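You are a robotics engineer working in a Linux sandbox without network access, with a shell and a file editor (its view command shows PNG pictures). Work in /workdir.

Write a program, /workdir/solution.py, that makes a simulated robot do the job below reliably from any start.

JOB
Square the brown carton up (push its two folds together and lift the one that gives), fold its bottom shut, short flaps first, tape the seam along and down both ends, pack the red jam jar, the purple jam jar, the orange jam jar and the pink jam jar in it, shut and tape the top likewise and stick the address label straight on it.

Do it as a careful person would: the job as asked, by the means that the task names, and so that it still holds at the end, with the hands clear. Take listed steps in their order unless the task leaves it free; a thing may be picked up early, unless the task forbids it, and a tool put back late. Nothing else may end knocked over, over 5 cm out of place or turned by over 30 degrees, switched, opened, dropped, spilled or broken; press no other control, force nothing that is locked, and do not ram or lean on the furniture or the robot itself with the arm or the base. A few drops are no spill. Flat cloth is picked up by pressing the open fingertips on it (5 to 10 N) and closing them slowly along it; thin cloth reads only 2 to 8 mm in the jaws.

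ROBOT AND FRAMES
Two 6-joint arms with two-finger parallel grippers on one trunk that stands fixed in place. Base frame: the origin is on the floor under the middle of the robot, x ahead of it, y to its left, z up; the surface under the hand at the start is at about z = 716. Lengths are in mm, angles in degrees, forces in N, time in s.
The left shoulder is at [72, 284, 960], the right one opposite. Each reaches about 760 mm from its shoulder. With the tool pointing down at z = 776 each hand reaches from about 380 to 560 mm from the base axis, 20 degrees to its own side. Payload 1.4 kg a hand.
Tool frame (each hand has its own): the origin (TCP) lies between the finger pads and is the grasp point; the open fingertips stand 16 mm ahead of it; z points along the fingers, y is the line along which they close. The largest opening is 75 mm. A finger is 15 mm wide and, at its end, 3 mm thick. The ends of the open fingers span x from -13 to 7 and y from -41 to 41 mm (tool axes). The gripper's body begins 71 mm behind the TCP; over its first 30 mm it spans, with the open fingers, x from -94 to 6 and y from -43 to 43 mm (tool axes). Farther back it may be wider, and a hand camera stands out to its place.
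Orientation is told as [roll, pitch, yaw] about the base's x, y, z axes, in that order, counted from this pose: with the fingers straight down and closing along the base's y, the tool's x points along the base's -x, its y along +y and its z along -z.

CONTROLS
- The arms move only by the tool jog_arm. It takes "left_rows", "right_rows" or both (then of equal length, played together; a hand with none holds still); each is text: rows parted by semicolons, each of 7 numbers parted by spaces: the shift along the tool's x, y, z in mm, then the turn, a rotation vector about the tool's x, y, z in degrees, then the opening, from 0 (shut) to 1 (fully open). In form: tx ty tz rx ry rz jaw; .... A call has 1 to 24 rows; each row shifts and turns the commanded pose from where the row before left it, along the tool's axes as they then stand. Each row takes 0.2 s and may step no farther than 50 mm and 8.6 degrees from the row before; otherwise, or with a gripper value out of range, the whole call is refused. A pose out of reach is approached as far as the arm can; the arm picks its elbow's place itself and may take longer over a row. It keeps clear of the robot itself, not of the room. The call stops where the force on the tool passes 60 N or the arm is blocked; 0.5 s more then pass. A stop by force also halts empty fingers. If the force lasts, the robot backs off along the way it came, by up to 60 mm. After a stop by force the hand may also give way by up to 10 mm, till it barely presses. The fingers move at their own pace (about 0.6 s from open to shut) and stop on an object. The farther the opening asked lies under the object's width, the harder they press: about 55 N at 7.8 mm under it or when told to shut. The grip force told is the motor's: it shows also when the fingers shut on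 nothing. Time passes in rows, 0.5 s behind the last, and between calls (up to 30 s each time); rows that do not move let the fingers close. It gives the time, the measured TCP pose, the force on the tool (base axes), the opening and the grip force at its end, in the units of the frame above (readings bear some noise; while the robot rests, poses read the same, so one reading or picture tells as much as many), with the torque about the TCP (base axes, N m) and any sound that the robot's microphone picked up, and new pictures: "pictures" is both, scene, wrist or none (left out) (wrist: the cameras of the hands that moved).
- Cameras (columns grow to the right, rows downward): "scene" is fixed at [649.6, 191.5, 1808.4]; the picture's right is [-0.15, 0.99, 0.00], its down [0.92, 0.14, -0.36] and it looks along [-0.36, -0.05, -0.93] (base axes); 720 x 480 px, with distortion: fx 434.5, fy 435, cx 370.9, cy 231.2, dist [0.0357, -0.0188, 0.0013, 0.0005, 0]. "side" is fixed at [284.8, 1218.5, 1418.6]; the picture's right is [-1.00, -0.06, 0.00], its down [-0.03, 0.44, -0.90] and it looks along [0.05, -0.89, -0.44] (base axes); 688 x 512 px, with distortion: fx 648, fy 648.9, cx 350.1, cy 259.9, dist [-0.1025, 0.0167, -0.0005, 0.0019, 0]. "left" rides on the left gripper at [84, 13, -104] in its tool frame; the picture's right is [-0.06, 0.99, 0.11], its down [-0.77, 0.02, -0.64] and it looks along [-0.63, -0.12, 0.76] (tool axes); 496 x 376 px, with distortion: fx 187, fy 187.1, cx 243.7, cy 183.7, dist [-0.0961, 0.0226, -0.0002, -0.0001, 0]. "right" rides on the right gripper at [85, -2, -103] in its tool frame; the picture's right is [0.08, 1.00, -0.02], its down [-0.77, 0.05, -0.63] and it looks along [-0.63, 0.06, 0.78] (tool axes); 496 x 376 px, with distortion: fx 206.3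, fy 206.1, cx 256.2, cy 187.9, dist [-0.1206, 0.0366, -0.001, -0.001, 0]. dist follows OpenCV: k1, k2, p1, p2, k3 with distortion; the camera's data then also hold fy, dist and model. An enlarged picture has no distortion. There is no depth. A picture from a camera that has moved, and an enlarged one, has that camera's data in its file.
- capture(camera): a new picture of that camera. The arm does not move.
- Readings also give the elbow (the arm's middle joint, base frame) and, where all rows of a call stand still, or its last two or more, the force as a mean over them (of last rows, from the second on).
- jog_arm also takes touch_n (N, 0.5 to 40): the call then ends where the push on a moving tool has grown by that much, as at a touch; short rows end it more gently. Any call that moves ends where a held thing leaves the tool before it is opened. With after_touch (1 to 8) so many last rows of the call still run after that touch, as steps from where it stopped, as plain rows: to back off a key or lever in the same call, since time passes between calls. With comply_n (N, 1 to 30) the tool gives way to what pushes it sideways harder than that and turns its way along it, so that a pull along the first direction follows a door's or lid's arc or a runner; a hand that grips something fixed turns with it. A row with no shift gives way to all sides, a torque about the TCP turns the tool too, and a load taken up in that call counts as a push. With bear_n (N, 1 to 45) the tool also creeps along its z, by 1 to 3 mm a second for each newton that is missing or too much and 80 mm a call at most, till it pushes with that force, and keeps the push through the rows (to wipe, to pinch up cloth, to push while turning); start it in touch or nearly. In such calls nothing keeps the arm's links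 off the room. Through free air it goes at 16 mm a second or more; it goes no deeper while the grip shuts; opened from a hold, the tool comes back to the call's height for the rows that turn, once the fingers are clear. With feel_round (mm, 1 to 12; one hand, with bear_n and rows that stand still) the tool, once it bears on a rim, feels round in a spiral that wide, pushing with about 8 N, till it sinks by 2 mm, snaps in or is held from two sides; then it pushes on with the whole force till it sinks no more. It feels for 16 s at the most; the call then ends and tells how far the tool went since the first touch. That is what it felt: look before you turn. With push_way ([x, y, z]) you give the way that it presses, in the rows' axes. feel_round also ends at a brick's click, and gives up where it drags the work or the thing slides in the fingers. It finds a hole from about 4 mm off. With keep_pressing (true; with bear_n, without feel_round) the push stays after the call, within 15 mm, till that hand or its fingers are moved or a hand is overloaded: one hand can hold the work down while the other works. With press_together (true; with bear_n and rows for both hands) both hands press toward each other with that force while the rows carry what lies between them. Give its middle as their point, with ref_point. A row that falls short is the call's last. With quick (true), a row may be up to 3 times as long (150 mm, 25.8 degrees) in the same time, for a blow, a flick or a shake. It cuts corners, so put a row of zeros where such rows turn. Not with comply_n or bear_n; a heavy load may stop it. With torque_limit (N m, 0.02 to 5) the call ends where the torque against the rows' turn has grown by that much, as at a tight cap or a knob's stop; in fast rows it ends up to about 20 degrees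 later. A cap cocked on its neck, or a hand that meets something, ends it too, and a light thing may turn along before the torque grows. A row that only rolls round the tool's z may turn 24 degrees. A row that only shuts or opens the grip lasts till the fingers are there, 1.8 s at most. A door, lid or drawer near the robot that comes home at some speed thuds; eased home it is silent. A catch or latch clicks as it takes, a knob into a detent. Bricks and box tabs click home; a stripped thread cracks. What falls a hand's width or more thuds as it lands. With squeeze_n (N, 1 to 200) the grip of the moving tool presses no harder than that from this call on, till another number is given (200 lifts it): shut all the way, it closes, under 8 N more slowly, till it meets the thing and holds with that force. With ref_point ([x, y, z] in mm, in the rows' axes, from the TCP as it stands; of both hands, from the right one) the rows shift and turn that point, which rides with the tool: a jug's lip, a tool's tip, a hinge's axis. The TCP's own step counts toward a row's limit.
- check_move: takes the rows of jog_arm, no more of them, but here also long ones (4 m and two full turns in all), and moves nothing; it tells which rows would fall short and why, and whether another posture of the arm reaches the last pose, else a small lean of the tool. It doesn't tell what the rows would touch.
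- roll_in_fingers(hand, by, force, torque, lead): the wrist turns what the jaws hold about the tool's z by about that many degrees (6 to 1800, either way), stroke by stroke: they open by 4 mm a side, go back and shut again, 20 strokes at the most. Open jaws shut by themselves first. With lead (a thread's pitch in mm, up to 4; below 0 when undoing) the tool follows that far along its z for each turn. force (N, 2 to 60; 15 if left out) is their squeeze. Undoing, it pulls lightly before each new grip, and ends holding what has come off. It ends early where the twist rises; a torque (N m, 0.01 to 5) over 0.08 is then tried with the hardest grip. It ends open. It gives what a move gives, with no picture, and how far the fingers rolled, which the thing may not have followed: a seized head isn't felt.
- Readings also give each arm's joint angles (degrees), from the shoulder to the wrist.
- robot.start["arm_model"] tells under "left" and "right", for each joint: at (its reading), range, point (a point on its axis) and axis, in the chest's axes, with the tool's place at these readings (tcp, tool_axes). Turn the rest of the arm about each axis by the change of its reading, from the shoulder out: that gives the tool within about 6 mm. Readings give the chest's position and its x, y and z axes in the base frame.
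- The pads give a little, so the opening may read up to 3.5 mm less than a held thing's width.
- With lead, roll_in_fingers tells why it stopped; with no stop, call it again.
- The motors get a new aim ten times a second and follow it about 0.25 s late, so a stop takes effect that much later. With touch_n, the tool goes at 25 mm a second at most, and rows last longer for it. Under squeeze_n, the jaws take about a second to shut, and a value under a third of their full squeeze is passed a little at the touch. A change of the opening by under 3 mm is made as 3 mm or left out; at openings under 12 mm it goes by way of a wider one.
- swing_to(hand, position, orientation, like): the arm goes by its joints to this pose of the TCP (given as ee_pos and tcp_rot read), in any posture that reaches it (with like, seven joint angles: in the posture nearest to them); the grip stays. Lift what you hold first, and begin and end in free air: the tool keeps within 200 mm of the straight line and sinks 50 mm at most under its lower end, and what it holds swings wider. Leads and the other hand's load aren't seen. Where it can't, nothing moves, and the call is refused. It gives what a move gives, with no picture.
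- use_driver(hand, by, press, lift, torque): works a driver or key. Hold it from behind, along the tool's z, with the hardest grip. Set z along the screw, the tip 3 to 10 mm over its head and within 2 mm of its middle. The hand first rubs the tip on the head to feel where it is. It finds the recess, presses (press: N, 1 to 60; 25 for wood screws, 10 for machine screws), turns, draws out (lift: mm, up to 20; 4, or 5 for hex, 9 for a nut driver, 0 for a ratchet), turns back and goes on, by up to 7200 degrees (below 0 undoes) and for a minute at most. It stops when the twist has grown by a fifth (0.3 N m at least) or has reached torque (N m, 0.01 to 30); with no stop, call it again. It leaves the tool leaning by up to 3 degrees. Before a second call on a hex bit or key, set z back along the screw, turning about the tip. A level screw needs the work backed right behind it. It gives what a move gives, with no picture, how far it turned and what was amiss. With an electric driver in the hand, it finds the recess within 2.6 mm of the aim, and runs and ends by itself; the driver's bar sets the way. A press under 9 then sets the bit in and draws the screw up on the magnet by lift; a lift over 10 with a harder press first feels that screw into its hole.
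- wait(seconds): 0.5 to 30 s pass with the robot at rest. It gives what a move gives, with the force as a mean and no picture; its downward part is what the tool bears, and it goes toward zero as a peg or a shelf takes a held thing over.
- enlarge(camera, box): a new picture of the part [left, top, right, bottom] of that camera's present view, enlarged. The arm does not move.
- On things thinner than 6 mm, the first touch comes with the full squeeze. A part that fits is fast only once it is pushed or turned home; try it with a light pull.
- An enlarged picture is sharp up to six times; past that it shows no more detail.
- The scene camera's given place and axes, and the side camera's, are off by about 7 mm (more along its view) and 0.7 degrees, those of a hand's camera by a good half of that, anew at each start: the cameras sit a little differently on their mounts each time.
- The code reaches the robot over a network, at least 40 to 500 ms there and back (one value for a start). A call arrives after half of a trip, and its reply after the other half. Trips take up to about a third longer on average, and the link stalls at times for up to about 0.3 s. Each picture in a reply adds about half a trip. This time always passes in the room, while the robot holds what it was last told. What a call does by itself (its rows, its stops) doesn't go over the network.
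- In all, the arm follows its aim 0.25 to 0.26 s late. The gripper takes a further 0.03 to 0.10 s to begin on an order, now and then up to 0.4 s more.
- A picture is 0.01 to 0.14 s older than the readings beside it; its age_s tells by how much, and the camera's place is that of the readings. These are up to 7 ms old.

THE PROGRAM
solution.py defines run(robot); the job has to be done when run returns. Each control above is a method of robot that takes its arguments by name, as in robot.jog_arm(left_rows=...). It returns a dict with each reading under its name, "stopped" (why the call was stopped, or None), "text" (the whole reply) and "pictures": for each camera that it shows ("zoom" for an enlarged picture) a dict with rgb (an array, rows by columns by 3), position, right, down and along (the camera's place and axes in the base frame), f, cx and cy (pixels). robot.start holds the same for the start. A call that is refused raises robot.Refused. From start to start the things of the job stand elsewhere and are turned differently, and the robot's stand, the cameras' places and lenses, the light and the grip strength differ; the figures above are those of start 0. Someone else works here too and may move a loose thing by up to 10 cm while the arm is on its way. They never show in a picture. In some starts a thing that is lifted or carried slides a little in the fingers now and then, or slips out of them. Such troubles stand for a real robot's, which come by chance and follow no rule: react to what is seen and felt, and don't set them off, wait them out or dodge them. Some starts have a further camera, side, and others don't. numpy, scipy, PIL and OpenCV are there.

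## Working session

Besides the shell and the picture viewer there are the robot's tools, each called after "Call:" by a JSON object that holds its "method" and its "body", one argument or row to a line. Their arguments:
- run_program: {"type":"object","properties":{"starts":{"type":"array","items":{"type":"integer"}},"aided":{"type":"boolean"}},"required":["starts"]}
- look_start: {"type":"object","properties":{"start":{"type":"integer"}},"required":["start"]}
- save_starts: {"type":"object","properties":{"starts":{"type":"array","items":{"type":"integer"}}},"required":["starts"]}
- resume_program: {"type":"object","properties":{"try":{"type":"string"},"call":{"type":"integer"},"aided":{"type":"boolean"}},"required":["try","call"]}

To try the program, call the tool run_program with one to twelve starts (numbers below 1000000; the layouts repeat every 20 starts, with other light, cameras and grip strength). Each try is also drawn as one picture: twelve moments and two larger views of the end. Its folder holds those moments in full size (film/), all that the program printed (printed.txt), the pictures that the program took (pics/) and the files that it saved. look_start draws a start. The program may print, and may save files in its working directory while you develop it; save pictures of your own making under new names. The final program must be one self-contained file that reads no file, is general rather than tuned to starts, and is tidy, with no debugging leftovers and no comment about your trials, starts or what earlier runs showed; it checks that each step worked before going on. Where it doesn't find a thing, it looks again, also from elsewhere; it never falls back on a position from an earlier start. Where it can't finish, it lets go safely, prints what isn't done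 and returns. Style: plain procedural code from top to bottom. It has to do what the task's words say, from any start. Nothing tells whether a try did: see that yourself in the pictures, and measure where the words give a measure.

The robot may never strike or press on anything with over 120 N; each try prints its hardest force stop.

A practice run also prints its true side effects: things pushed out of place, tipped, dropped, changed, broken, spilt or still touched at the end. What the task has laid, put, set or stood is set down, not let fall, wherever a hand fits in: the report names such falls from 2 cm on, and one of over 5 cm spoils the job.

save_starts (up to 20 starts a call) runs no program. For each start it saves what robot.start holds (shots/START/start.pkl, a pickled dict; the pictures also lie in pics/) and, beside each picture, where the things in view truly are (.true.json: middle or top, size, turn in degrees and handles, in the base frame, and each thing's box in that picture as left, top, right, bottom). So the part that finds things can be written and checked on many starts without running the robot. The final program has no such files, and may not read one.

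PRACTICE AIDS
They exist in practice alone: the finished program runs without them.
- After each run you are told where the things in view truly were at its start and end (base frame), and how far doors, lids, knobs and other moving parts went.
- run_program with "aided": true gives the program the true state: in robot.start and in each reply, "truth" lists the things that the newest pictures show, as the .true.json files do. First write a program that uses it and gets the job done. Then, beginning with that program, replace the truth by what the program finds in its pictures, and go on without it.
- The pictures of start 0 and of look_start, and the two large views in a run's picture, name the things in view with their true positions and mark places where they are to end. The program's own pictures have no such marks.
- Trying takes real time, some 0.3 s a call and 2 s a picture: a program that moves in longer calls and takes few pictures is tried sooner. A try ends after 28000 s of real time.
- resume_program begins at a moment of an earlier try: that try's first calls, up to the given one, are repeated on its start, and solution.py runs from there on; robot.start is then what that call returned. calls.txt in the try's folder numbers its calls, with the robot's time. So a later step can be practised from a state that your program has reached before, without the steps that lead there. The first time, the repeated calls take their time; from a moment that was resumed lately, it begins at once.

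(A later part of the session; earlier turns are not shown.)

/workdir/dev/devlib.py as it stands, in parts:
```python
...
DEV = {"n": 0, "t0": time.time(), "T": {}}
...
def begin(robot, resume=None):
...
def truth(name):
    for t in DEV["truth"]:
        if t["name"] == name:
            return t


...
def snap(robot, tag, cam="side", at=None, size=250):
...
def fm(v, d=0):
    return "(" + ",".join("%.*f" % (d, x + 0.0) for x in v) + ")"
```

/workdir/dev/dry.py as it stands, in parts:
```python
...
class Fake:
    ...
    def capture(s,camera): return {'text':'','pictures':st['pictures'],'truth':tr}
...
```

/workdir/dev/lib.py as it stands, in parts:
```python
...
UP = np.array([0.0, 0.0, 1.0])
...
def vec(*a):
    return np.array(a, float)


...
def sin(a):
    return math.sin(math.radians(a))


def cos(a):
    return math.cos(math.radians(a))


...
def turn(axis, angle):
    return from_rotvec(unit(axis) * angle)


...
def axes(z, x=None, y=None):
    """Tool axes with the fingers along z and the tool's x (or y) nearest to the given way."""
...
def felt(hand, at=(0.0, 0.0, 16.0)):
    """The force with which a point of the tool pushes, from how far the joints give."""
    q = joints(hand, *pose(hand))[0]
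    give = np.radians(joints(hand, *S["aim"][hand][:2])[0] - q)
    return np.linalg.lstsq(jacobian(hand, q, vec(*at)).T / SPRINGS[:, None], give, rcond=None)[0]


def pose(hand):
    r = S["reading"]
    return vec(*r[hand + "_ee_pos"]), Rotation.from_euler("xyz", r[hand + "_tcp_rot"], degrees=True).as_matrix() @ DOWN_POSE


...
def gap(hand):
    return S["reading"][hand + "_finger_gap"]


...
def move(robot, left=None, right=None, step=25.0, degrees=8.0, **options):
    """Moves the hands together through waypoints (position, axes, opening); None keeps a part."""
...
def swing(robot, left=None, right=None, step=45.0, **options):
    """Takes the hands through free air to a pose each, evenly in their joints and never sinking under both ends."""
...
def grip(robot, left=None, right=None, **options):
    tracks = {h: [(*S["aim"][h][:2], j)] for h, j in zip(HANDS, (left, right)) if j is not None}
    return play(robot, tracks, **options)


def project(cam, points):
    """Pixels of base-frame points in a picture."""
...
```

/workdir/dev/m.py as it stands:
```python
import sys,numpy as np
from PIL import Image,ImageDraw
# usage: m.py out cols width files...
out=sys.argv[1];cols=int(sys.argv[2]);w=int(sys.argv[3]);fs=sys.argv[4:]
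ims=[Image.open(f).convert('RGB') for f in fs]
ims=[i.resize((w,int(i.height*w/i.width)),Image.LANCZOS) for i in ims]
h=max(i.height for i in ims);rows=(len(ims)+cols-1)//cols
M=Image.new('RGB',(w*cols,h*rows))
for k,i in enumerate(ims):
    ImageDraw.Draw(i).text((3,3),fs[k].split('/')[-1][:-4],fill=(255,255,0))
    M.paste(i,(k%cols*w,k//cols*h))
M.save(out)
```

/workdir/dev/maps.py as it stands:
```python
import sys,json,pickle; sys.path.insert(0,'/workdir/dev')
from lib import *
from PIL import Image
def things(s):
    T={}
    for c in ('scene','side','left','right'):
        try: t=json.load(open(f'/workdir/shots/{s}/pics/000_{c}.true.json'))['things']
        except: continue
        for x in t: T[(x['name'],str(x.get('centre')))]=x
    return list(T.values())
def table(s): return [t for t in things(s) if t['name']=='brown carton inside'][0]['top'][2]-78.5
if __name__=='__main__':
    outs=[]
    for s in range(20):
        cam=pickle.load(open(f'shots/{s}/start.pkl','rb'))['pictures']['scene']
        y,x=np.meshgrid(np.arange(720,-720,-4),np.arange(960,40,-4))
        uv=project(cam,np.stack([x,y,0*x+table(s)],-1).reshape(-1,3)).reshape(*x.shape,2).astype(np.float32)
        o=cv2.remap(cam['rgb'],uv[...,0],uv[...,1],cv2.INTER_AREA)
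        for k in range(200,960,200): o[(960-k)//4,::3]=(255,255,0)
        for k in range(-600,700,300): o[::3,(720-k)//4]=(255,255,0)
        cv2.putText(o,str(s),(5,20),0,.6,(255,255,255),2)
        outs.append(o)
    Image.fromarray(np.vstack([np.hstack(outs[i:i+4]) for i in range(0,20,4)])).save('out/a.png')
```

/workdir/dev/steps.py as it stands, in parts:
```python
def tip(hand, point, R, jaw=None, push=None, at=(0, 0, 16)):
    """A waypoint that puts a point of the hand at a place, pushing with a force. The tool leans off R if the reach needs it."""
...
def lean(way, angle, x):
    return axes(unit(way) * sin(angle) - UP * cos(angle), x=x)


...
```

View /workdir/out/a.png

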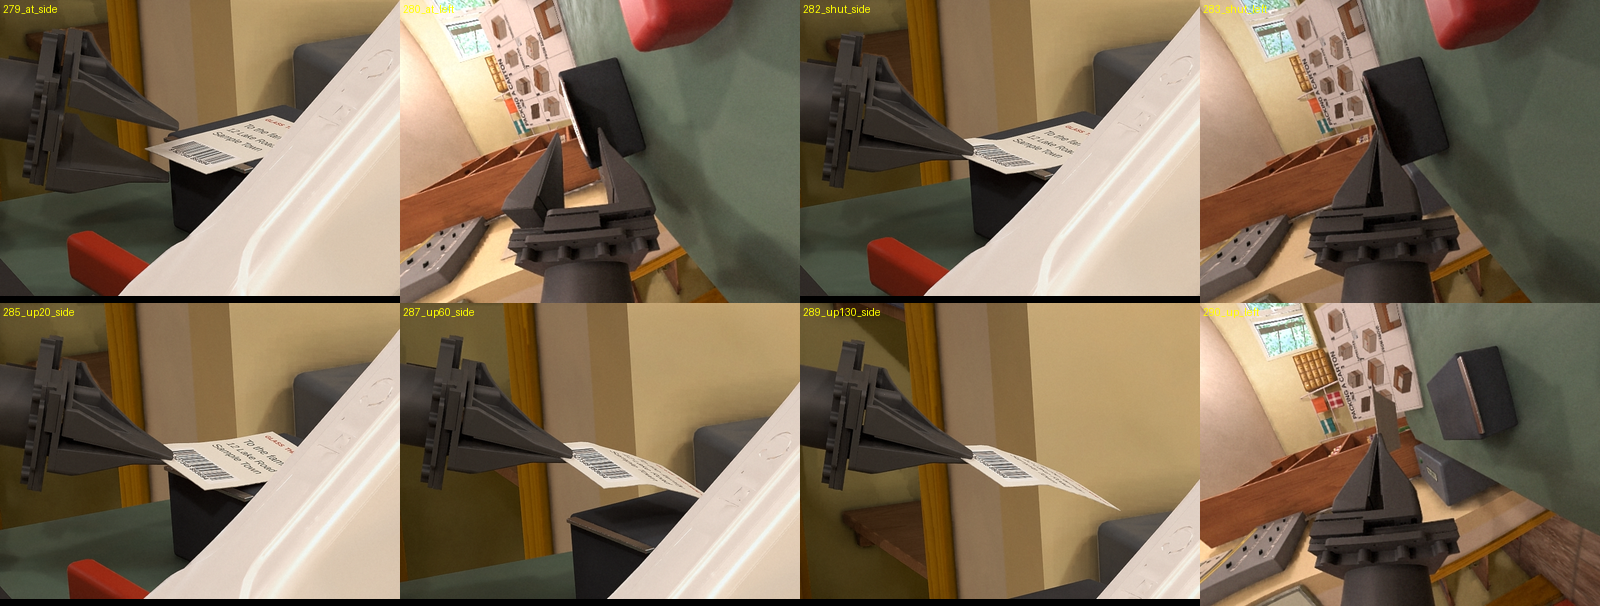

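```bash
cd /workdir && cat > dev/e15.py <<'E'
def lshow(robot,tag,at=None):
    p,R=pose('left')
    snap(robot,tag,'side',p+R[:,2]*30 if at is None else at,150)
    t=truth('address label')
    if not t: robot.capture(camera='left'); t=truth('address label')
    print('[%d]'%DEV['n'],tag,fm(p),fm(felt('left')),gap('left'),t and (t['centre'],t['yaw'],t['tilt'],t['foot_top_z']))
def run(robot):
    robot=begin(robot,('055_start8',290))
    c,A=vec(424,-7,827),turn(UP,30)
    a,b,_=A.T
    c=c+b*30
    d=turn(UP,-35)@A[:,0]
    R=axes(d*cos(22)-UP*sin(22),y=-UP)
    p=c+A@vec(-54,22,0)
    L=lambda q,j=0: tip('left',q,R,j,at=(0,0,0))
    swing(robot,left=L(p+UP*110+a*14),step=25)
    lshow(robot,'over',c)
    move(robot,left=L(p+UP*50+a*14),step=6)
    lshow(robot,'50',c)
    move(robot,left=L(p+UP*30+a*5),step=6)
    lshow(robot,'30',c)
    move(robot,left=L(p+UP*14),step=6)
    lshow(robot,'14',c)
    RR=lean(b,35,-a)
    T=lambda x,z,f=0,y=0: tip('right',c+A@vec(x,y,z),RR,0,-UP*f)
    swing(robot,right=T(35,60))
    move(robot,right=[T(35,0),T(35,0,6),T(5,0,6)],step=8)
    lshow(robot,'press',c)
    grip(robot,left=0.15)
    lshow(robot,'open',c)
    move(robot,left=L(p+UP*18-d*45,.15),step=6)
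    lshow(robot,'back',c)
    move(robot,left=L(p+UP*90-d*45+b*100,.15),step=20)
    move(robot,right=[T(-52,0,6),T(-52,60)],step=8)
    lshow(robot,'done',c)
    snap(robot,'done','right')
E
./mk dev/aid.py dev/steps.py dev/e15.py
```

```text
(no output)
```

Call:
{"method": "resume_program", "body": {
  "try": "055_start8",
  "call": 290,
  "aided": true
}}

```text
start 8: the program crashed; ended at 753 s after 0 calls; force stops 0; side effects: jam label is still touched; picture: runs/056_start8/film.png
truly, at the start (base frame, mm): brown carton middle [490.0, 56.0, 728.0], turned -92.0 degrees; jam jar middle [404.0, -410.0, 764.0], turned 81.0 degrees; brown carton inside top [448.0, 58.0, 805.0], turned -92.0 degrees; jam jar middle [425.0, -314.0, 764.0], turned 14.0 degrees; jam jar middle [522.0, -363.0, 764.0], turned -23.0 degrees; jam jar middle [469.0, -422.0, 764.0], turned -18.0 degrees; address label middle [417.0, 453.0, 802.0], turned -76.0 degrees; hand towel middle [326.0, -770.0, 887.0], its own corners [[190.0, -1007.0, 887.0], [488.0, -983.0, 887.0], [457.0, -541.0, 887.0], [159.0, -565.0, 887.0]], 100% lying open; soap bar drawer middle [352.0, -704.0, 782.0], slid to 0.0 (shut 0.0, open 270.0); label feeder middle [442.0, 459.0, 764.0], turned -76.0 degrees; red tape gun middle [457.0, 305.0, 755.0], turned -5.0 degrees; jar tray middle [469.0, -369.0, 733.0], turned -112.0 degrees; brown carton left bottom flap middle [408.0, 84.0, 735.0], turned to 0.0 degrees (shut 90.0, open 0.0)
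truly, at the end (base frame, mm): brown carton middle [388.0, 61.0, 776.0], turned 30.0 degrees; address label middle [413.0, 453.0, 907.0], turned -77.0 degrees; brown carton back top flap middle [441.0, -41.0, 825.0], turned to 89.9 degrees (shut 90.0, open 0.0); brown carton back wall middle [461.0, -74.0, 776.0], turned to 87.9 degrees (shut 90.0, open 0.0); brown carton right top flap middle [478.0, 27.0, 821.0], turned to 89.9 degrees (shut 90.0, open 0.0); brown carton left top flap middle [370.0, -40.0, 821.0], turned to 89.9 degrees (shut 90.0, open 0.0); brown carton front top flap middle [407.0, 28.0, 824.0], turned to 90.2 degrees (shut 90.0, open 0.0); label feeder middle [442.0, 459.0, 764.0], turned -76.0 degrees; brown carton back bottom flap middle [441.0, -41.0, 728.0], turned to 90.0 degrees (shut 90.0, open 0.0); brown carton right wall middle [512.0, 45.0, 776.0], turned to 92.1 degrees (shut 90.0, open 0.0); brown carton left wall middle [336.0, -58.0, 776.0], turned to 92.1 degrees (shut 90.0, open 0.0); red tape gun middle [321.0, 265.0, 755.0], turned -81.0 degrees; jar tray middle [469.0, -369.0, 733.0], turned -111.0 degrees
truly, parts that move: soap bar drawer slides from 0 (shut) to 270 (open) mm: 0 at the start, 0 to 0 on the way, 0 at the end; brown carton left bottom flap turns from 90 (shut) to 0 (open) degrees: 0 at the start, 0 to 0 on the way, 0 at the end; brown carton back top flap turns from 90 (shut) to 0 (open) degrees: 89.9 at the start, 89.9 to 89.9 on the way, 89.9 at the end; brown carton back wall turns from 90 (shut) to 0 (open) degrees: 87.9 at the start, 87.9 to 87.9 on the way, 87.9 at the end; brown carton right top flap turns from 90 (shut) to 0 (open) degrees: 89.9 at the start, 89.9 to 89.9 on the way, 89.9 at the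 end; brown carton left top flap turns from 90 (shut) to 0 (open) degrees: 89.9 at the start, 89.9 to 89.9 on the way, 89.9 at the end; brown carton front top flap turns from 90 (shut) to 0 (open) degrees: 90.2 at the start, 90.2 to 90.2 on the way, 90.2 at the end; brown carton back bottom flap turns from 90 (shut) to 0 (open) degrees: 90 at the start, 90 to 90 on the way, 90 at the end
Traceback (most recent call last):
  File "solution.py", line 703, in run
    robot=begin(robot,('055_start8',290))
  File "solution.py", line 294, in begin
    S.update(pickle.load(open("/workdir/runs/%s/state/%d.pkl" % resume, "rb")))
                         ~~~~^^^^^^^^^^^^^^^^^^^^^^^^^^^^^^^^^^^^^^^^^^^^^^^^
FileNotFoundError: [Errno 2] No such file or directory: '/workdir/runs/055_start8/state/290.pkl'
```

```bash
cd /workdir && ./v 5 330
```

```text
ls: cannot access 'runs/056_start8/my/*.png': No such file or directory
Traceback (most recent call last):
  File "/workdir/dev/m.py", line 7, in <module>
    h=max(i.height for i in ims);rows=(len(ims)+cols-1)//cols
ValueError: max() iterable argument is empty
```

View /workdir/out/a.png

```text
The path /workdir/out/a.png does not exist. Please provide a valid path.
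```

```bash
cd /workdir && cp runs/055_start8/state/289.pkl runs/055_start8/state/290.pkl
```

```text
(no output)
```

Call:
{"method": "resume_program", "body": {
  "try": "055_start8",
  "call": 290,
  "aided": true
}}

```text
start 8: the program ran to its end; ended at 784 s after 19 calls; force stops 0; side effects: none; picture: runs/057_start8/film.png
truly, at the start (base frame, mm): brown carton middle [490.0, 56.0, 728.0], turned -92.0 degrees; jam jar middle [404.0, -410.0, 764.0], turned 81.0 degrees; brown carton inside top [448.0, 58.0, 805.0], turned -92.0 degrees; jam jar middle [425.0, -314.0, 764.0], turned 14.0 degrees; jam jar middle [522.0, -363.0, 764.0], turned -23.0 degrees; jam jar middle [469.0, -422.0, 764.0], turned -18.0 degrees; address label middle [417.0, 453.0, 802.0], turned -76.0 degrees; hand towel middle [326.0, -770.0, 887.0], its own corners [[190.0, -1007.0, 887.0], [488.0, -983.0, 887.0], [457.0, -541.0, 887.0], [159.0, -565.0, 887.0]], 100% lying open; soap bar drawer middle [352.0, -704.0, 782.0], slid to 0.0 (shut 0.0, open 270.0); label feeder middle [442.0, 459.0, 764.0], turned -76.0 degrees; red tape gun middle [457.0, 305.0, 755.0], turned -5.0 degrees; jar tray middle [469.0, -369.0, 733.0], turned -112.0 degrees; brown carton left bottom flap middle [408.0, 84.0, 735.0], turned to 0.0 degrees (shut 90.0, open 0.0)
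truly, at the end (base frame, mm): brown carton middle [340.0, 29.0, 776.0], turned 36.0 degrees; address label middle [359.0, -16.0, 827.0], turned -56.0 degrees; brown carton front top flap middle [362.0, -2.0, 824.0], turned to 90.2 degrees (shut 90.0, open 0.0); brown carton back top flap middle [403.0, -68.0, 825.0], turned to 89.8 degrees (shut 90.0, open 0.0); brown carton right top flap middle [434.0, 4.0, 821.0], turned to 89.9 degrees (shut 90.0, open 0.0); brown carton left top flap middle [332.0, -73.0, 821.0], turned to 89.9 degrees (shut 90.0, open 0.0); brown carton right wall middle [465.0, 25.0, 776.0], turned to 92.1 degrees (shut 90.0, open 0.0); brown carton back wall middle [426.0, -99.0, 776.0], turned to 87.9 degrees (shut 90.0, open 0.0); brown carton left wall middle [300.0, -95.0, 776.0], turned to 92.1 degrees (shut 90.0, open 0.0); brown carton back bottom flap middle [403.0, -68.0, 728.0], turned to 90.0 degrees (shut 90.0, open 0.0); red tape gun middle [321.0, 265.0, 755.0], turned -81.0 degrees; jar tray middle [469.0, -369.0, 733.0], turned -111.0 degrees; label feeder middle [442.0, 459.0, 764.0], turned -76.0 degrees
truly, parts that move: soap bar drawer slides from 0 (shut) to 270 (open) mm: 0 at the start, 0 to 0 on the way, 0 at the end; brown carton left bottom flap turns from 90 (shut) to 0 (open) degrees: 0 at the start, 0 to 0 on the way, 0 at the end; brown carton back top flap turns from 90 (shut) to 0 (open) degrees: 89.9 at the start, 89.8 to 89.9 on the way, 89.8 at the end; brown carton back wall turns from 90 (shut) to 0 (open) degrees: 87.9 at the start, 87.9 to 87.9 on the way, 87.9 at the end; brown carton right top flap turns from 90 (shut) to 0 (open) degrees: 89.9 at the start, 89.9 to 89.9 on the way, 89.9 at the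 end; brown carton left top flap turns from 90 (shut) to 0 (open) degrees: 89.9 at the start, 89.9 to 89.9 on the way, 89.9 at the end; brown carton front top flap turns from 90 (shut) to 0 (open) degrees: 90.2 at the start, 90.2 to 90.2 on the way, 90.2 at the end; brown carton back bottom flap turns from 90 (shut) to 0 (open) degrees: 90 at the start, 90 to 90 on the way, 90 at the end
[292] over (360,16,940) (6,-3,-1) 0.2 ([407.0, 18.0, 919.0], -64.0, 32, [887.0, 951.0])
[294] 50 (361,17,878) (4,-2,-1) 0.2 ([408.0, 20.0, 858.0], -64.0, 31, [827.0, 890.0])
[296] 30 (353,15,858) (4,-2,-1) 0.2 ([406.0, 18.0, 848.0], -64.0, 21, [826.0, 870.0])
   !! BEAM call 297 left 2 / 3 -3
[298] 14 (350,12,840) (2,-1,-0) 0.2 ([405.0, 15.0, 839.0], -64.0, 14, [826.0, 852.0])
[301] press (349,12,840) (2,-2,-0) 0.2 ([404.0, 15.0, 839.0], -61.0, 18, [826.0, 853.0])
[303] open (350,12,842) (2,-1,-0) 11.2 ([404.0, 15.0, 837.0], -62.0, 10, [826.0, 849.0])
   !! BEAM call 304 left 7 / 8 -25
[305] back (304,15,846) (3,-2,0) 11.2 ([402.0, 15.0, 828.0], -61.0, 5, [826.0, 830.0])
   !! BEAM call 306 left 0 / 7 -18
[308] done (253,102,918) (18,-10,-10) 11.2 ([359.0, -16.0, 827.0], -56.0, 0, [826.0, 827.0])
```

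```bash
cd /workdir && ./v 5 330
```

```text
(no output)
```

View /workdir/out/a.png

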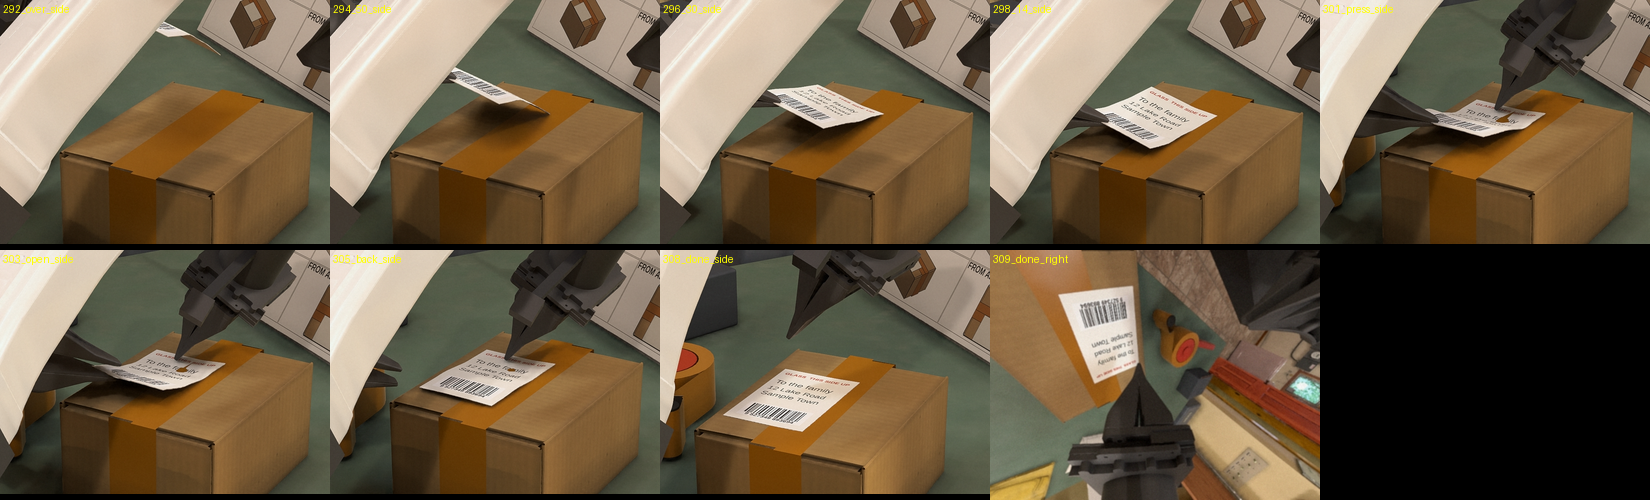

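```bash
cd /workdir && cat dev/fit1.py dev/fit2.py; python3 -c "import cv2,scipy;print(cv2.__version__,scipy.__version__,hasattr(cv2,'SIFT_create'),hasattr(cv2,'AffineFeature_create'),hasattr(cv2,'DISOpticalFlow_create'))"; ls runs | tr '\n' ' '; python3 -c "
import pickle;s=pickle.load(open('shots/8/start.pkl','rb'));print(s.keys());print({k:v for k,v in s['pictures']['left'].items() if k!='rgb'})"; cat shots/8/pics/000_left.true.json | head -c 700; df -h . | tail -1; du -sh runs
```

```text
import sys,json; sys.path.insert(0,'/workdir/dev')
from lib import *
from scipy.optimize import least_squares
np.set_printoptions(precision=2,suppress=True,linewidth=170)
D=[]
for l in open('runs/023_start8/truth.jsonl'):
    d=json.loads(l); t=[t for t in d['truth'] if t['name']=='red tape gun']
    if not t: continue
    S['reading']=d['r']; q=joints('left',*pose('left'))[0]
    D.append((q,vec(*t[0]['centre']),vec(*t[0]['handles'][0]),t[0]['tilt']))
print(len(D))
def torque(q):
    tau=jacobian('left',q,vec(65,-15,8)).T@vec(0,0,-4.2)+jacobian('left',q,vec(-36,0,-100)).T@vec(0,0,-7)+jacobian('left',q,vec(-44,0,-166.3)).T@vec(0,0,-6)
    fore=q[1]+q[2]-13.76
    tau[2]+=8*.16*sin(fore); tau[1]+=8*(.16*sin(fore)+.264*sin(q[1]))+12*.14*sin(q[1])
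    return tau
Q=np.array([d[0] for d in D]); T=np.array([torque(q) for q in Q]); dQ=np.sign(np.round(np.diff(Q,axis=0,prepend=Q[:1])))
def fit(feats,name,show=False):
    F=np.stack(feats,0) if feats else np.zeros((0,*Q.shape)); k=len(feats)
    def res(x):
        e=(x[9:].reshape(k,1,6)*F).sum(0); out=[]
        for (q,c,h,tl),dq in zip(D,e):
            p,R=forward('left',q+dq)
            out+=[*(p+R@x[:3]-c),*(p+R@x[3:6]-h),(math.degrees(math.acos((R@unit(x[6:9]))[2]))-tl)]
        return np.r_[out,x[9:]*.05]
    r=least_squares(res,np.r_[42,-15,5,-50,0,-14,.17,0,-1,np.zeros(6*k)])
    print(name,'rms',np.sqrt((r.fun[:7*len(D)]**2).mean()),r.x[:9]); print(r.x[9:].reshape(k,6))
    return r
one=np.ones_like(Q)
fit([],'none'); fit([one],'offs'); fit([one,T],'flex')
r=fit([one,T,np.tanh(T/.1)],'lash'); r=fit([one,T,np.tanh(T/.1),Q/57.3],'gain'); r=fit([one,T,np.tanh(T/.1),dQ],'dir')
from coll import *
import pickle
np.set_printoptions(precision=0,suppress=True,linewidth=160)
out,aim,rd=pickle.load(open('/workdir/runs/033_start8/probe.pkl','rb'))
def skel(h,p,R):
    q=joints(h,p,R)[0]; A=turn(UP,q[0])@turn((0,1,0),q[1]+q[2]+q[3]-180)
    w=p-166.3*R[:,2]-44*R[:,0]; e=BASE[h]+turn(UP,q[0])@vec(20+264*sin(q[1]),0,264*cos(q[1]))
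    return np.array([BASE[h],e,w+74*A[:,2],w,p])
def seg(a,b,c,d):
    t=np.linspace(0,1,41)[:,None]; D=np.linalg.norm((a+t*(b-a))[:,None]-(c+t*(d-c))[None],axis=2); i=np.unravel_index(D.argmin(),D.shape); return D.min(),i[0]/40,i[1]/40
r=skel('right',*aim['right'][:2]); print(r,rd['right_elbow'])
for ws,t in out[:26]:
    m=re.search(r'\(row (\d+): (.*?); short by ([\d.]+)',t)
    if not m: print(t[:60]); continue
    i=int(m.group(1))-1; p,R=ws[i]; p=p-unit(p-ws[i-1][0])*float(m.group(3))
    l=skel('left',p,R)
    d=min((*seg(l[a],l[a+1],r[b],r[b+1]),a,b) for a in range(4) for b in range(4))
    print(i,p,m.group(2)[-14:],'%.0f %.2f %.2f %d %d'%d,'%.0f'%apart(fine('left',p,R,.3),fine('right',*aim['right'])))
4.12.0 1.16.1 True True True
002_start2 003_start2 004_start17 005_start17 006_start17 007_start17 008_start17 009_start11 010_start8 011_start8 012_start8 013_start8 014_start8 015_start8 016_start8 017_start8 018_start8 019_start8 020_start8 021_start8 022_start8 023_start8 024_start8 025_start8 026_start8 027_start8 028_start8 029_start8 030_start8 031_start8 032_start8 033_start8 034_start8 035_start8 036_start8 037_start8 038_start8 039_start8 040_start8 041_start8 042_start8 043_start8 044_start8 045_start8 046_start8 047_start8 048_start8 049_start8 050_start8 051_start8 052_start8 053_start8 054_start8 055_start8 056_start8 057_start8 dict_keys(['stopped', 'text', 'clock', 'left_ee_pos', 'left_tcp_rot', 'left_ft_force', 'left_wrist_torque', 'left_finger_gap', 'left_finger_force', 'left_joint angles', 'left_elbow', 'right_ee_pos', 'right_tcp_rot', 'right_ft_force', 'right_wrist_torque', 'right_finger_gap', 'right_finger_force', 'right_joint angles', 'right_elbow', 'chest position', 'chest axes', 'pictures', 'arm_model'])
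{'position': array([ 208.8,  420.8, 1088.1]), 'right': array([0.0709, 0.994 , 0.0838]), 'down': array([ 0.7729, -0.1079,  0.6253]), 'along': array([ 0.6306,  0.0204, -0.7759]), 'f': 179.4, 'cx': 243.9, 'cy': 182.1, 'fy': 179.5, 'dist': array([-0.127 ,  0.0301, -0.0008, -0.0013,  0.    ]), 'model': 'radial', 'age_s': 0.034}
{"time_s": 0.0, "things": [{"name": "brown carton", "centre": [490.0, 56.0, 728.0], "size": [200.0, 96.0, 4.0], "yaw": -92.0, "tilt": 0, "foot_top_z": [726.0, 730.0], "box": [70, 179, 142, 202]}, {"name": "jam jar", "centre": [404.0, -410.0, 764.0], "size": [50.0, 50.0, 65.0], "yaw": 81.0, "tilt": 0, "foot_top_z": [732.0, 797.0]}, {"name": "brown carton inside", "top": [448.0, 58.0, 805.0], "size": [188.0, 138.0], "yaw": -92.0}, {"name": "jam jar", "centre": [425.0, -314.0, 764.0], "size": [50.0, 50.0, 65.0], "yaw": 14.0, "tilt": 0, "foot_top_z": [732.0, 797.0]}, {"name": "jam jar", "centre": [522.0, -363.0, 764.0], "size": [50.0, 50.0, 65.0], "yaw": -23.0, "tilt": 0, "foot_top_z": [732.0, 7/dev/vda        252G  2.0G   80G   3% /
481M	runs
```

```bash
cd /workdir && python3 dev/m.py out/a.png 5 390 $(for i in $(seq 0 19); do echo shots/$i/pics/000_scene.png; done)
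```

```text
(no output)
```

View /workdir/out/a.png

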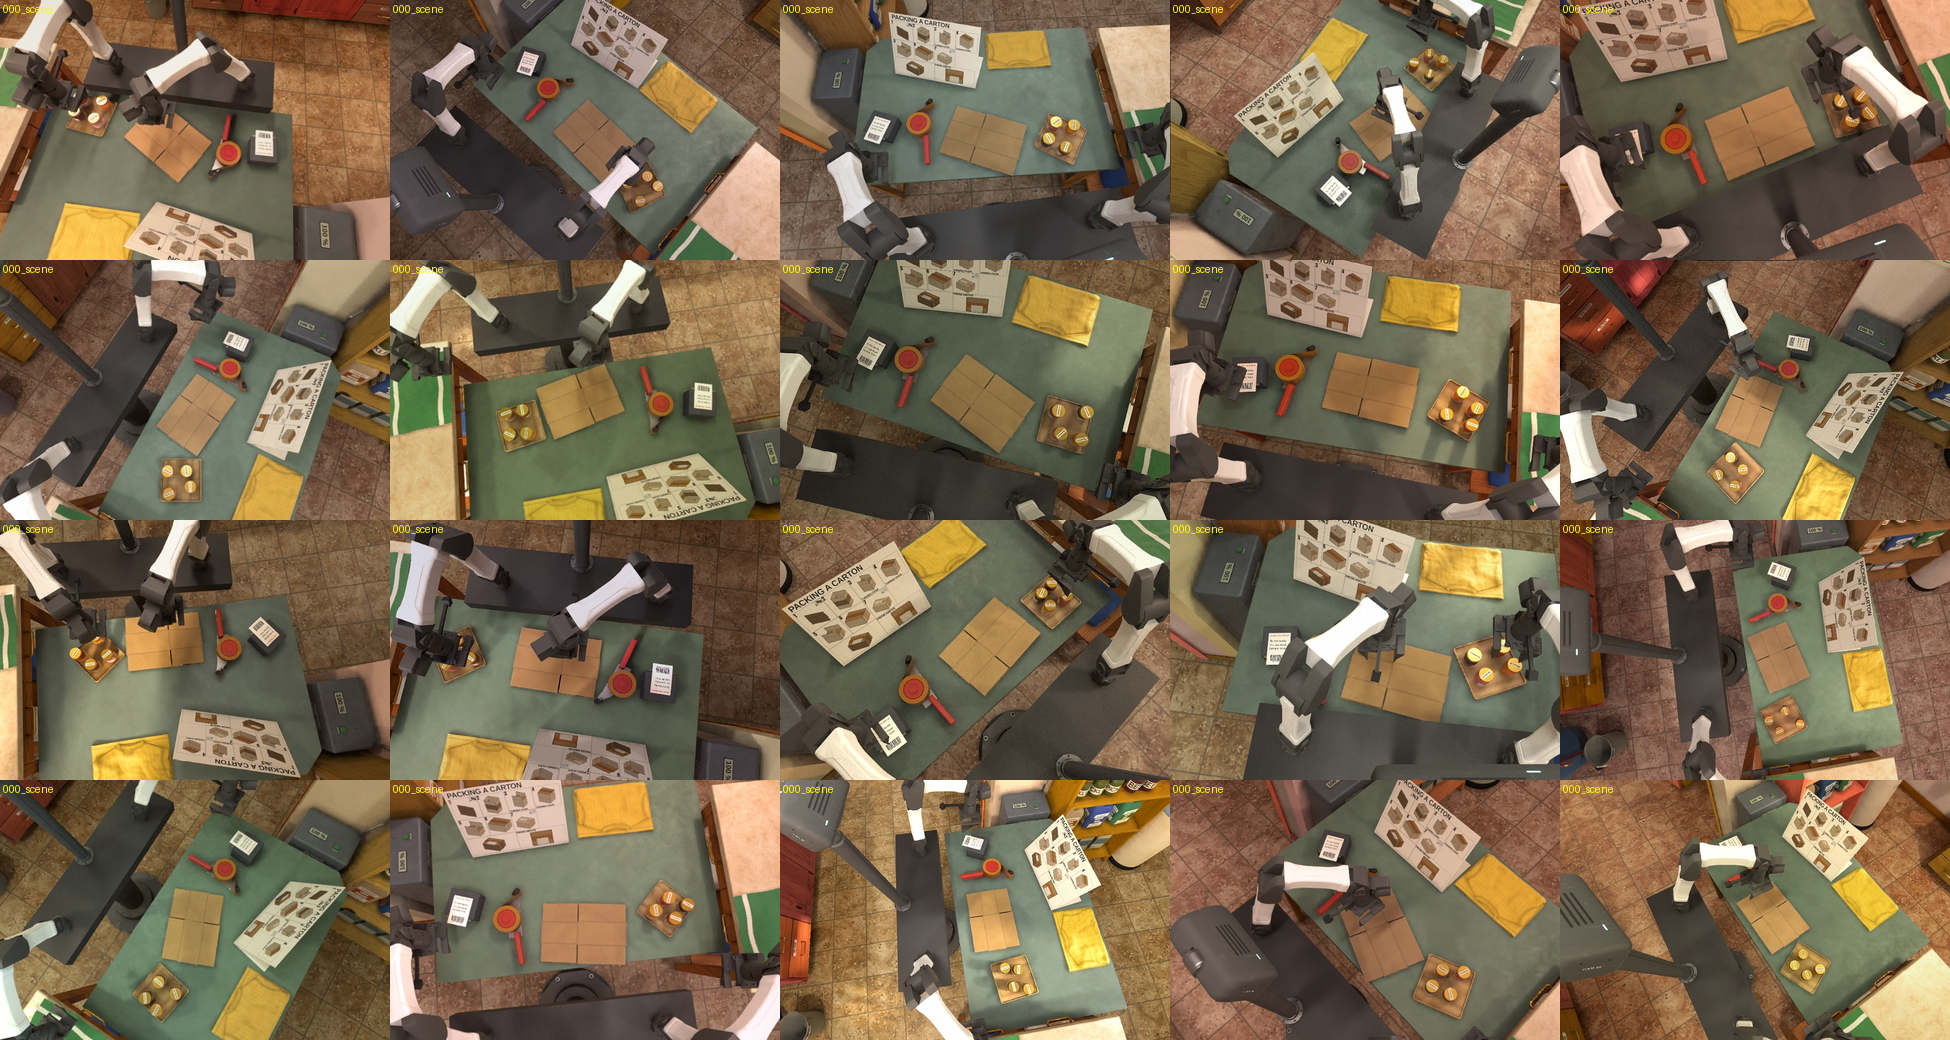

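```bash
cd /workdir && python3 dev/fit1.py; cat shots/8/pics/000_left.true.json | python3 -c "import json,sys; d=json.load(sys.stdin); print(d.keys())"; cat shots/8/pics/000_left.json; python3 -c "
import pickle,numpy as np
np.set_printoptions(precision=2,suppress=True)
for s in range(20):
    p=pickle.load(open(f'shots/{s}/start.pkl','rb')); c=p['pictures']['scene']; print(s,c['position'],c['f'],c['rgb'].shape[:2],c.get('model'),[(p['pictures'][h]['f'],p['pictures'][h]['rgb'].shape[1],p['pictures'][h].get('model')[0]) for h in ('left','right')],'side' in p['pictures'],np.round(p['left_ee_pos']),np.round(p['right_ee_pos']))
"
```

```text
91
none rms 4.813271965083957 [  45.33  -16.72    5.87  -45.88   -6.11  -19.16  196.83   41.62 -732.11]
[]
offs rms 2.56953924988694 [   43.31   -14.04     3.07   -48.29    -1.23   -19.46   315.33    42.63 -1263.17]
[[-1.75 -1.55  1.6  -2.01 -2.97  0.02]]
flex rms 2.1174775271040156 [  44.36  -14.12    6.59  -47.27   -0.39  -15.29   32.55    3.48 -135.6 ]
[[-1.36 -3.53  3.82 -2.56 -2.76  0.13]
 [-0.    0.15 -0.23  0.25  0.2   1.28]]
lash rms 2.0992626576227655 [  44.35  -14.23    6.54  -47.26   -0.4   -15.34   63.56    6.74 -264.45]
[[-1.37 -1.99  1.85 -1.23 -2.73  0.05]
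 [ 0.    0.15 -0.22  0.25 -0.4  -0.04]
 [-0.   -1.54  1.85 -1.29  0.36  0.67]]
gain rms 1.2849834421284159 [  45.93  -12.43    7.39  -45.83    0.21  -14.59  213.92   21.57 -903.49]
[[-1.29 -1.8   1.35 -1.53 -4.05 -0.04]
 [ 0.    0.12 -0.15  0.56  0.18  0.63]
 [ 0.   -1.34  1.34 -1.63  0.11  0.01]
 [ 1.53  0.65  0.18  0.8   0.95  0.42]]
dir rms 2.078711062847516 [  44.24  -14.24    6.41  -47.37   -0.45  -15.51   68.75    7.4  -285.82]
[[-1.39 -1.98  1.83 -1.24 -2.76 -0.06]
 [ 0.    0.15 -0.22  0.25 -0.46  0.17]
 [ 0.   -1.49  1.85 -1.31  0.35  0.68]
 [ 0.04  0.05 -0.01  0.1   0.05  0.35]]
dict_keys(['time_s', 'things'])
{"position": [208.8, 420.8, 1088.1], "right": [0.0709, 0.994, 0.0838], "down": [0.7729, -0.1079, 0.6253], "along": [0.6306, 0.0204, -0.7759], "f": 179.4, "cx": 243.9, "cy": 182.1, "fy": 179.5, "dist": [-0.127, 0.0301, -0.0008, -0.0013, 0], "model": "radial", "age_s": 0.034}0 [ 649.6  191.5 1808.4] 434.5 (480, 720) radial [(187.0, 496, 'r'), (206.3, 496, 'r')] True [271. -30. 953.] [ 289. -341. 1015.]
1 [ 163.3 -282.2 2168.3] 560.9 (480, 720) radial [(173.4, 496, 'r'), (168.8, 496, 'r')] True [312. 361. 948.] [ 358. -334.  952.]
2 [  90.1  105.3 1852.7] 476.4 (480, 720) radial [(207.6, 496, 'r'), (205.5, 496, 'r')] True [275. 447. 954.] [ 249. -482.  955.]
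3 [ 130.   436.3 2124.6] 562.9 (480, 720) radial [(216.2, 496, 'r'), (162.4, 496, 'r')] True [272. -12. 959.] [ 322. -403. 1010.]
4 [ 114.    34.  1848.2] 564.7 (480, 720) radial [(200.0, 496, 'r'), (196.8, 496, 'r')] True [308. 376. 965.] [ 302. -253.  966.]
5 [ 568.6 -133.7 1893.2] 440.4 (480, 720) radial [(187.0, 496, 'r'), (193.9, 496, 'r')] True [255. 473. 992.] [ 336. -513.  957.]
6 [ 651.5  -21.2 1909.8] 479.9 (480, 720) radial [(193.9, 496, 'r'), (244.6, 496, 'r')] True [ 269.   45. 1000.] [ 238. -494. 1012.]
7 [ 262.8 -110.2 1867. ] 521.7 (480, 720) radial [(213.1, 496, 'r'), (169.8, 496, 'r')] True [314. 354. 955.] [ 165. -538. 1008.]
8 [ 133.5  -60.8 1893. ] 567.3 (480, 720) radial [(179.4, 496, 'r'), (199.7, 496, 'r')] True [296. 412. 982.] [ 266. -582.  956.]
9 [ 617.5 -179.2 1878.5] 413.2 (480, 720) radial [(173.0, 496, 'r'), (195.2, 496, 'r')] True [316. 110. 941.] [ 238. -493.  974.]
10 [ 641.9  215.1 1882.6] 471.1 (480, 720) radial [(279.5, 496, 'r'), (201.1, 496, 'r')] True [ 299.  149. 1003.] [ 308. -125.  953.]
11 [ 471.7   55.7 1839.5] 492.3 (480, 720) radial [(169.9, 496, 'r'), (207.7, 496, 'r')] True [273.  -6. 958.] [ 322. -372.  957.]
12 [ 212.6  153.  1807.1] 532.7 (480, 720) radial [(214.2, 496, 'r'), (196.5, 496, 'r')] True [403. 370. 935.] [ 334. -451.  940.]
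13 [  19.9  103.6 1800.1] 581.7 (480, 720) radial [(186.6, 496, 'r'), (168.0, 496, 'r')] True [318.  95. 944.] [ 353. -276.  945.]
14 [ 383.8 -135.3 1922.1] 387.9 (480, 720) radial [(217.5, 496, 'r'), (161.4, 496, 'r')] True [305. 386. 987.] [ 236. -606.  945.]
15 [ 611.  -138.8 1938.9] 465.9 (480, 720) radial [(176.2, 496, 'r'), (180.2, 496, 'r')] True [365. 473. 948.] [ 282. -572.  948.]
16 [ 340.   -44.2 1899.7] 530.5 (480, 720) radial [(179.5, 496, 'r'), (191.6, 496, 'r')] True [387. 422. 945.] [ 194. -526.  993.]
17 [ 283.8 -385.1 1870.9] 381.1 (480, 720) radial [(211.4, 496, 'r'), (196.3, 496, 'r')] True [309. 370. 960.] [ 216. -615.  960.]
18 [  63.4 -306.1 2142. ] 670.3 (480, 720) radial [(183.7, 496, 'r'), (213.1, 496, 'r')] True [324.  86. 944.] [ 240. -485. 1012.]
19 [ 196.7 -212.6 1849.4] 398.1 (480, 720) radial [(179.7, 496, 'r'), (217.8, 496, 'r')] True [355. 170. 952.] [ 263. -458. 1014.]
```

```bash
cd /workdir && ls runs/0{3,4,5}*/pics/*.png | grep -v 000_ | awk -F/ '{printf "%s/%s ",substr($2,1,3),$4}' | sed 's/.png//g' | fold -w 4000 | head -3
```

```text
030/070_scene 030/076_scene 030/080_scene 030/089_scene 030/096_zoom 030/098_scene 031/092_scene 031/099_zoom 031/101_scene 031/117_left 031/124_zoom 031/125_right 031/126_zoom 032/119_left 032/129_zoom 032/130_right 032/131_zoom 034/071_scene 034/080_scene 034/089_scene 034/096_zoom 034/098_scene 034/105_scene 034/106_right 034/108_right 034/117_left 034/125_zoom 034/126_right 035/081_scene 035/088_scene 035/095_scene 035/102_scene 035/103_right 035/106_right 035/115_left 036/082_scene 037/082_scene 037/092_scene 037/099_scene 037/106_scene 037/107_right 037/110_right 038/082_scene 038/093_scene 038/100_scene 038/107_scene 038/108_right 038/110_right 038/119_left 038/127_zoom 038/128_right 039/129_scene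 039/130_left 039/133_zoom 039/134_left 039/136_zoom 039/138_zoom 039/139_right 039/141_zoom 039/142_right 040/144_scene 040/146_zoom 040/148_zoom 040/149_right 040/152_zoom 040/153_right 041/145_scene 041/146_left 041/153_zoom 041/154_right 041/157_zoom 041/162_zoom 041/166_zoom 041/167_zoom 041/168_right 042/154_scene 042/155_left 042/158_zoom 042/160_zoom 042/166_zoom 042/170_zoom 042/171_zoom 042/172_right 043/172_scene 043/173_left 043/177_left 043/179_zoom 043/181_zoom 043/185_zoom 043/188_zoom 043/194_zoom 044/196_scene 044/203_scene 044/209_zoom 044/213_scene 044/219_zoom 044/223_zoom 045/204_scene 045/208_zoom 045/210_zoom 045/212_zoom 045/214_zoom 045/216_zoom 045/219_zoom 046/206_scene 046/210_zoom 046/212_zoom 046/214_zoom 046/216_zoom 046/218_zoom 046/221_zoom 047/206_scene 047/218_zoom 048/206_scene 048/210_left 048/211_right 049/206_scene 050/206_scene 050/214_scene 050/221_scene 050/228_scene 050/235_scene 050/242_scene 050/249_scene 050/256_scene 050/264_scene 050/272_scene 050/280_scene 050/288_scene 051/206_scene 051/214_scene 051/222_scene 052/223_scene 052/228_scene 052/230_right 052/235_right 052/237_zoom 052/242_right 052/247_right 052/249_zoom 052/253_right 052/260_right 052/262_zoom 052/267_right 052/274_right 052/276_zoom 052/279_zoom 053/282_scene 053/289_scene 053/295_scene 053/301_scene 053/302_right 053/304_right 053/307_left 054/309_scene 054/310_left 054/317_left 054/326_left 054/338_zoom 054/340_left 054/341_zoom 054/342_zoom 055/345_zoom 055/346_left 055/348_zoom 055/349_left 055/351_zoom 055/353_zoom 055/355_zoom 055/356_left 056/358_left 057/359_left 057/361_zoom 057/363_zoom 057/365_zoom 057/367_zoom 057/370_zoom 057/372_zoom 057/374_zoom 057/377_zoom 057/378_right 
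```

```bash
cd /workdir && python3 dev/m.py out/a.png 4 490 runs/038*/pics/{082_scene,093_scene,107_scene,108_right,110_right,128_right}.png runs/044*/pics/203_scene.png runs/053*/pics/282_scene.png
```

```text
(no output)
```

View /workdir/out/a.png

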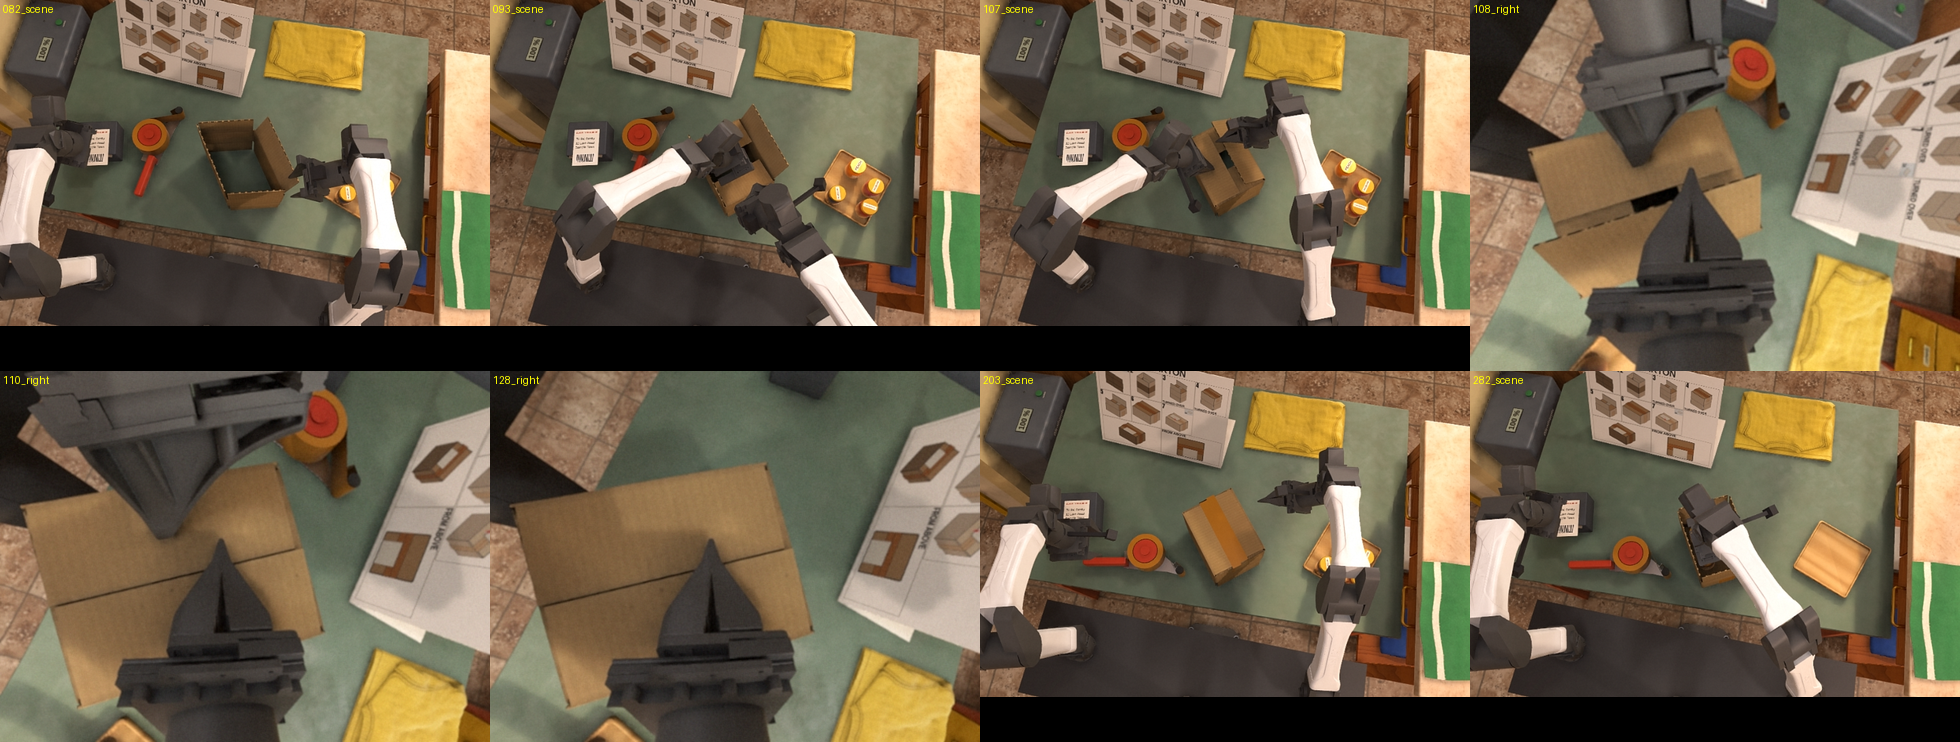

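```bash
cd /workdir && cat > dev/c1.py <<'E'
from maps import *
np.set_printoptions(precision=2,suppress=True,linewidth=200,floatmode='fixed')
for s in range(20):
    cam=pickle.load(open(f'/workdir/shots/{s}/start.pkl','rb'))['pictures']['scene']
    l=np.log(cv2.GaussianBlur(cam['rgb'].astype(np.float32),(0,0),.7)+4); C=np.dstack([l[...,0]-l[...,1],l[...,1]-l[...,2],l.mean(2)])
    T=things(s); z=table(s)
    def med(P,q=50):
        uv=project(cam,P).round().astype(int); ok=(uv>=0).all(1)&(uv<(720,480)).all(1); return C[uv[ok,1],uv[ok,0]]
    def pts(t,x0,x1,y0,y1,dz):
        g=np.mgrid[x0:x1:20j,y0:y1:20j].reshape(2,-1).T
        return vec(*t['centre'][:2],z)+np.c_[g,np.full(len(g),dz)]@turn(UP,t['yaw']).T
    N={t['name']:t for t in T}
    a=med(np.c_[np.mgrid[300:600:8,-400:500:8].reshape(2,-1).T,np.full(38*113,z)]); a=a[a[:,0]<np.percentile(a[:,0],20)+.06]; tb=np.median(a,0)
    c=med(pts(N['brown carton'],-90,240,-110,110,7)); cm=np.median(c,0)
    lb=med(pts(N['address label'],-35,35,-50,50,76)); lb=np.median(lb[lb[:,2]>=np.median(lb[:,2])],0)
    j=np.median(np.vstack([med(pts(t,-15,15,-15,15,t['foot_top_z'][1]-z)) for t in T if t['name']=='jam jar']),0)
    g=N.get('red tape gun')
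    print('%2d'%s,'tb',tb,'sd',a.std(0)[:2],'c',cm-tb,'sd',1.5*np.median(abs(c-cm),0)[:2],'lab',lb-tb,'lid',j-tb,*(['h',np.median(med(pts(g,-140,-40,-25,-10,40)),0)-tb,'r',np.median(med(pts(g,25,45,47,55,55)),0)-tb] if g else []))
E
cd dev; python3 c1.py
```

```text
 0 tb [0.01 0.20 4.70] sd [0.01 0.02] c [0.36 0.25 0.12] sd [0.02 0.03] lab [ 0.04 -0.12  0.74] lid [ 0.08 -0.01  0.59]
 1 tb [-0.07  0.11  4.56] sd [0.02 0.02] c [0.37 0.19 0.12] sd [0.01 0.01] lab [ 0.18 -0.08  0.80] lid [0.30 0.20 0.35] h [ 0.74 -0.06 -0.30] r [ 0.36  0.24 -0.12]Traceback (most recent call last):
  File "/workdir/dev/c1.py", line 14, in <module>
    c=med(pts(N['brown carton'],-90,240,-110,110,7)); cm=np.median(c,0)
              ~^^^^^^^^^^^^^^^^
KeyError: 'brown carton'
```

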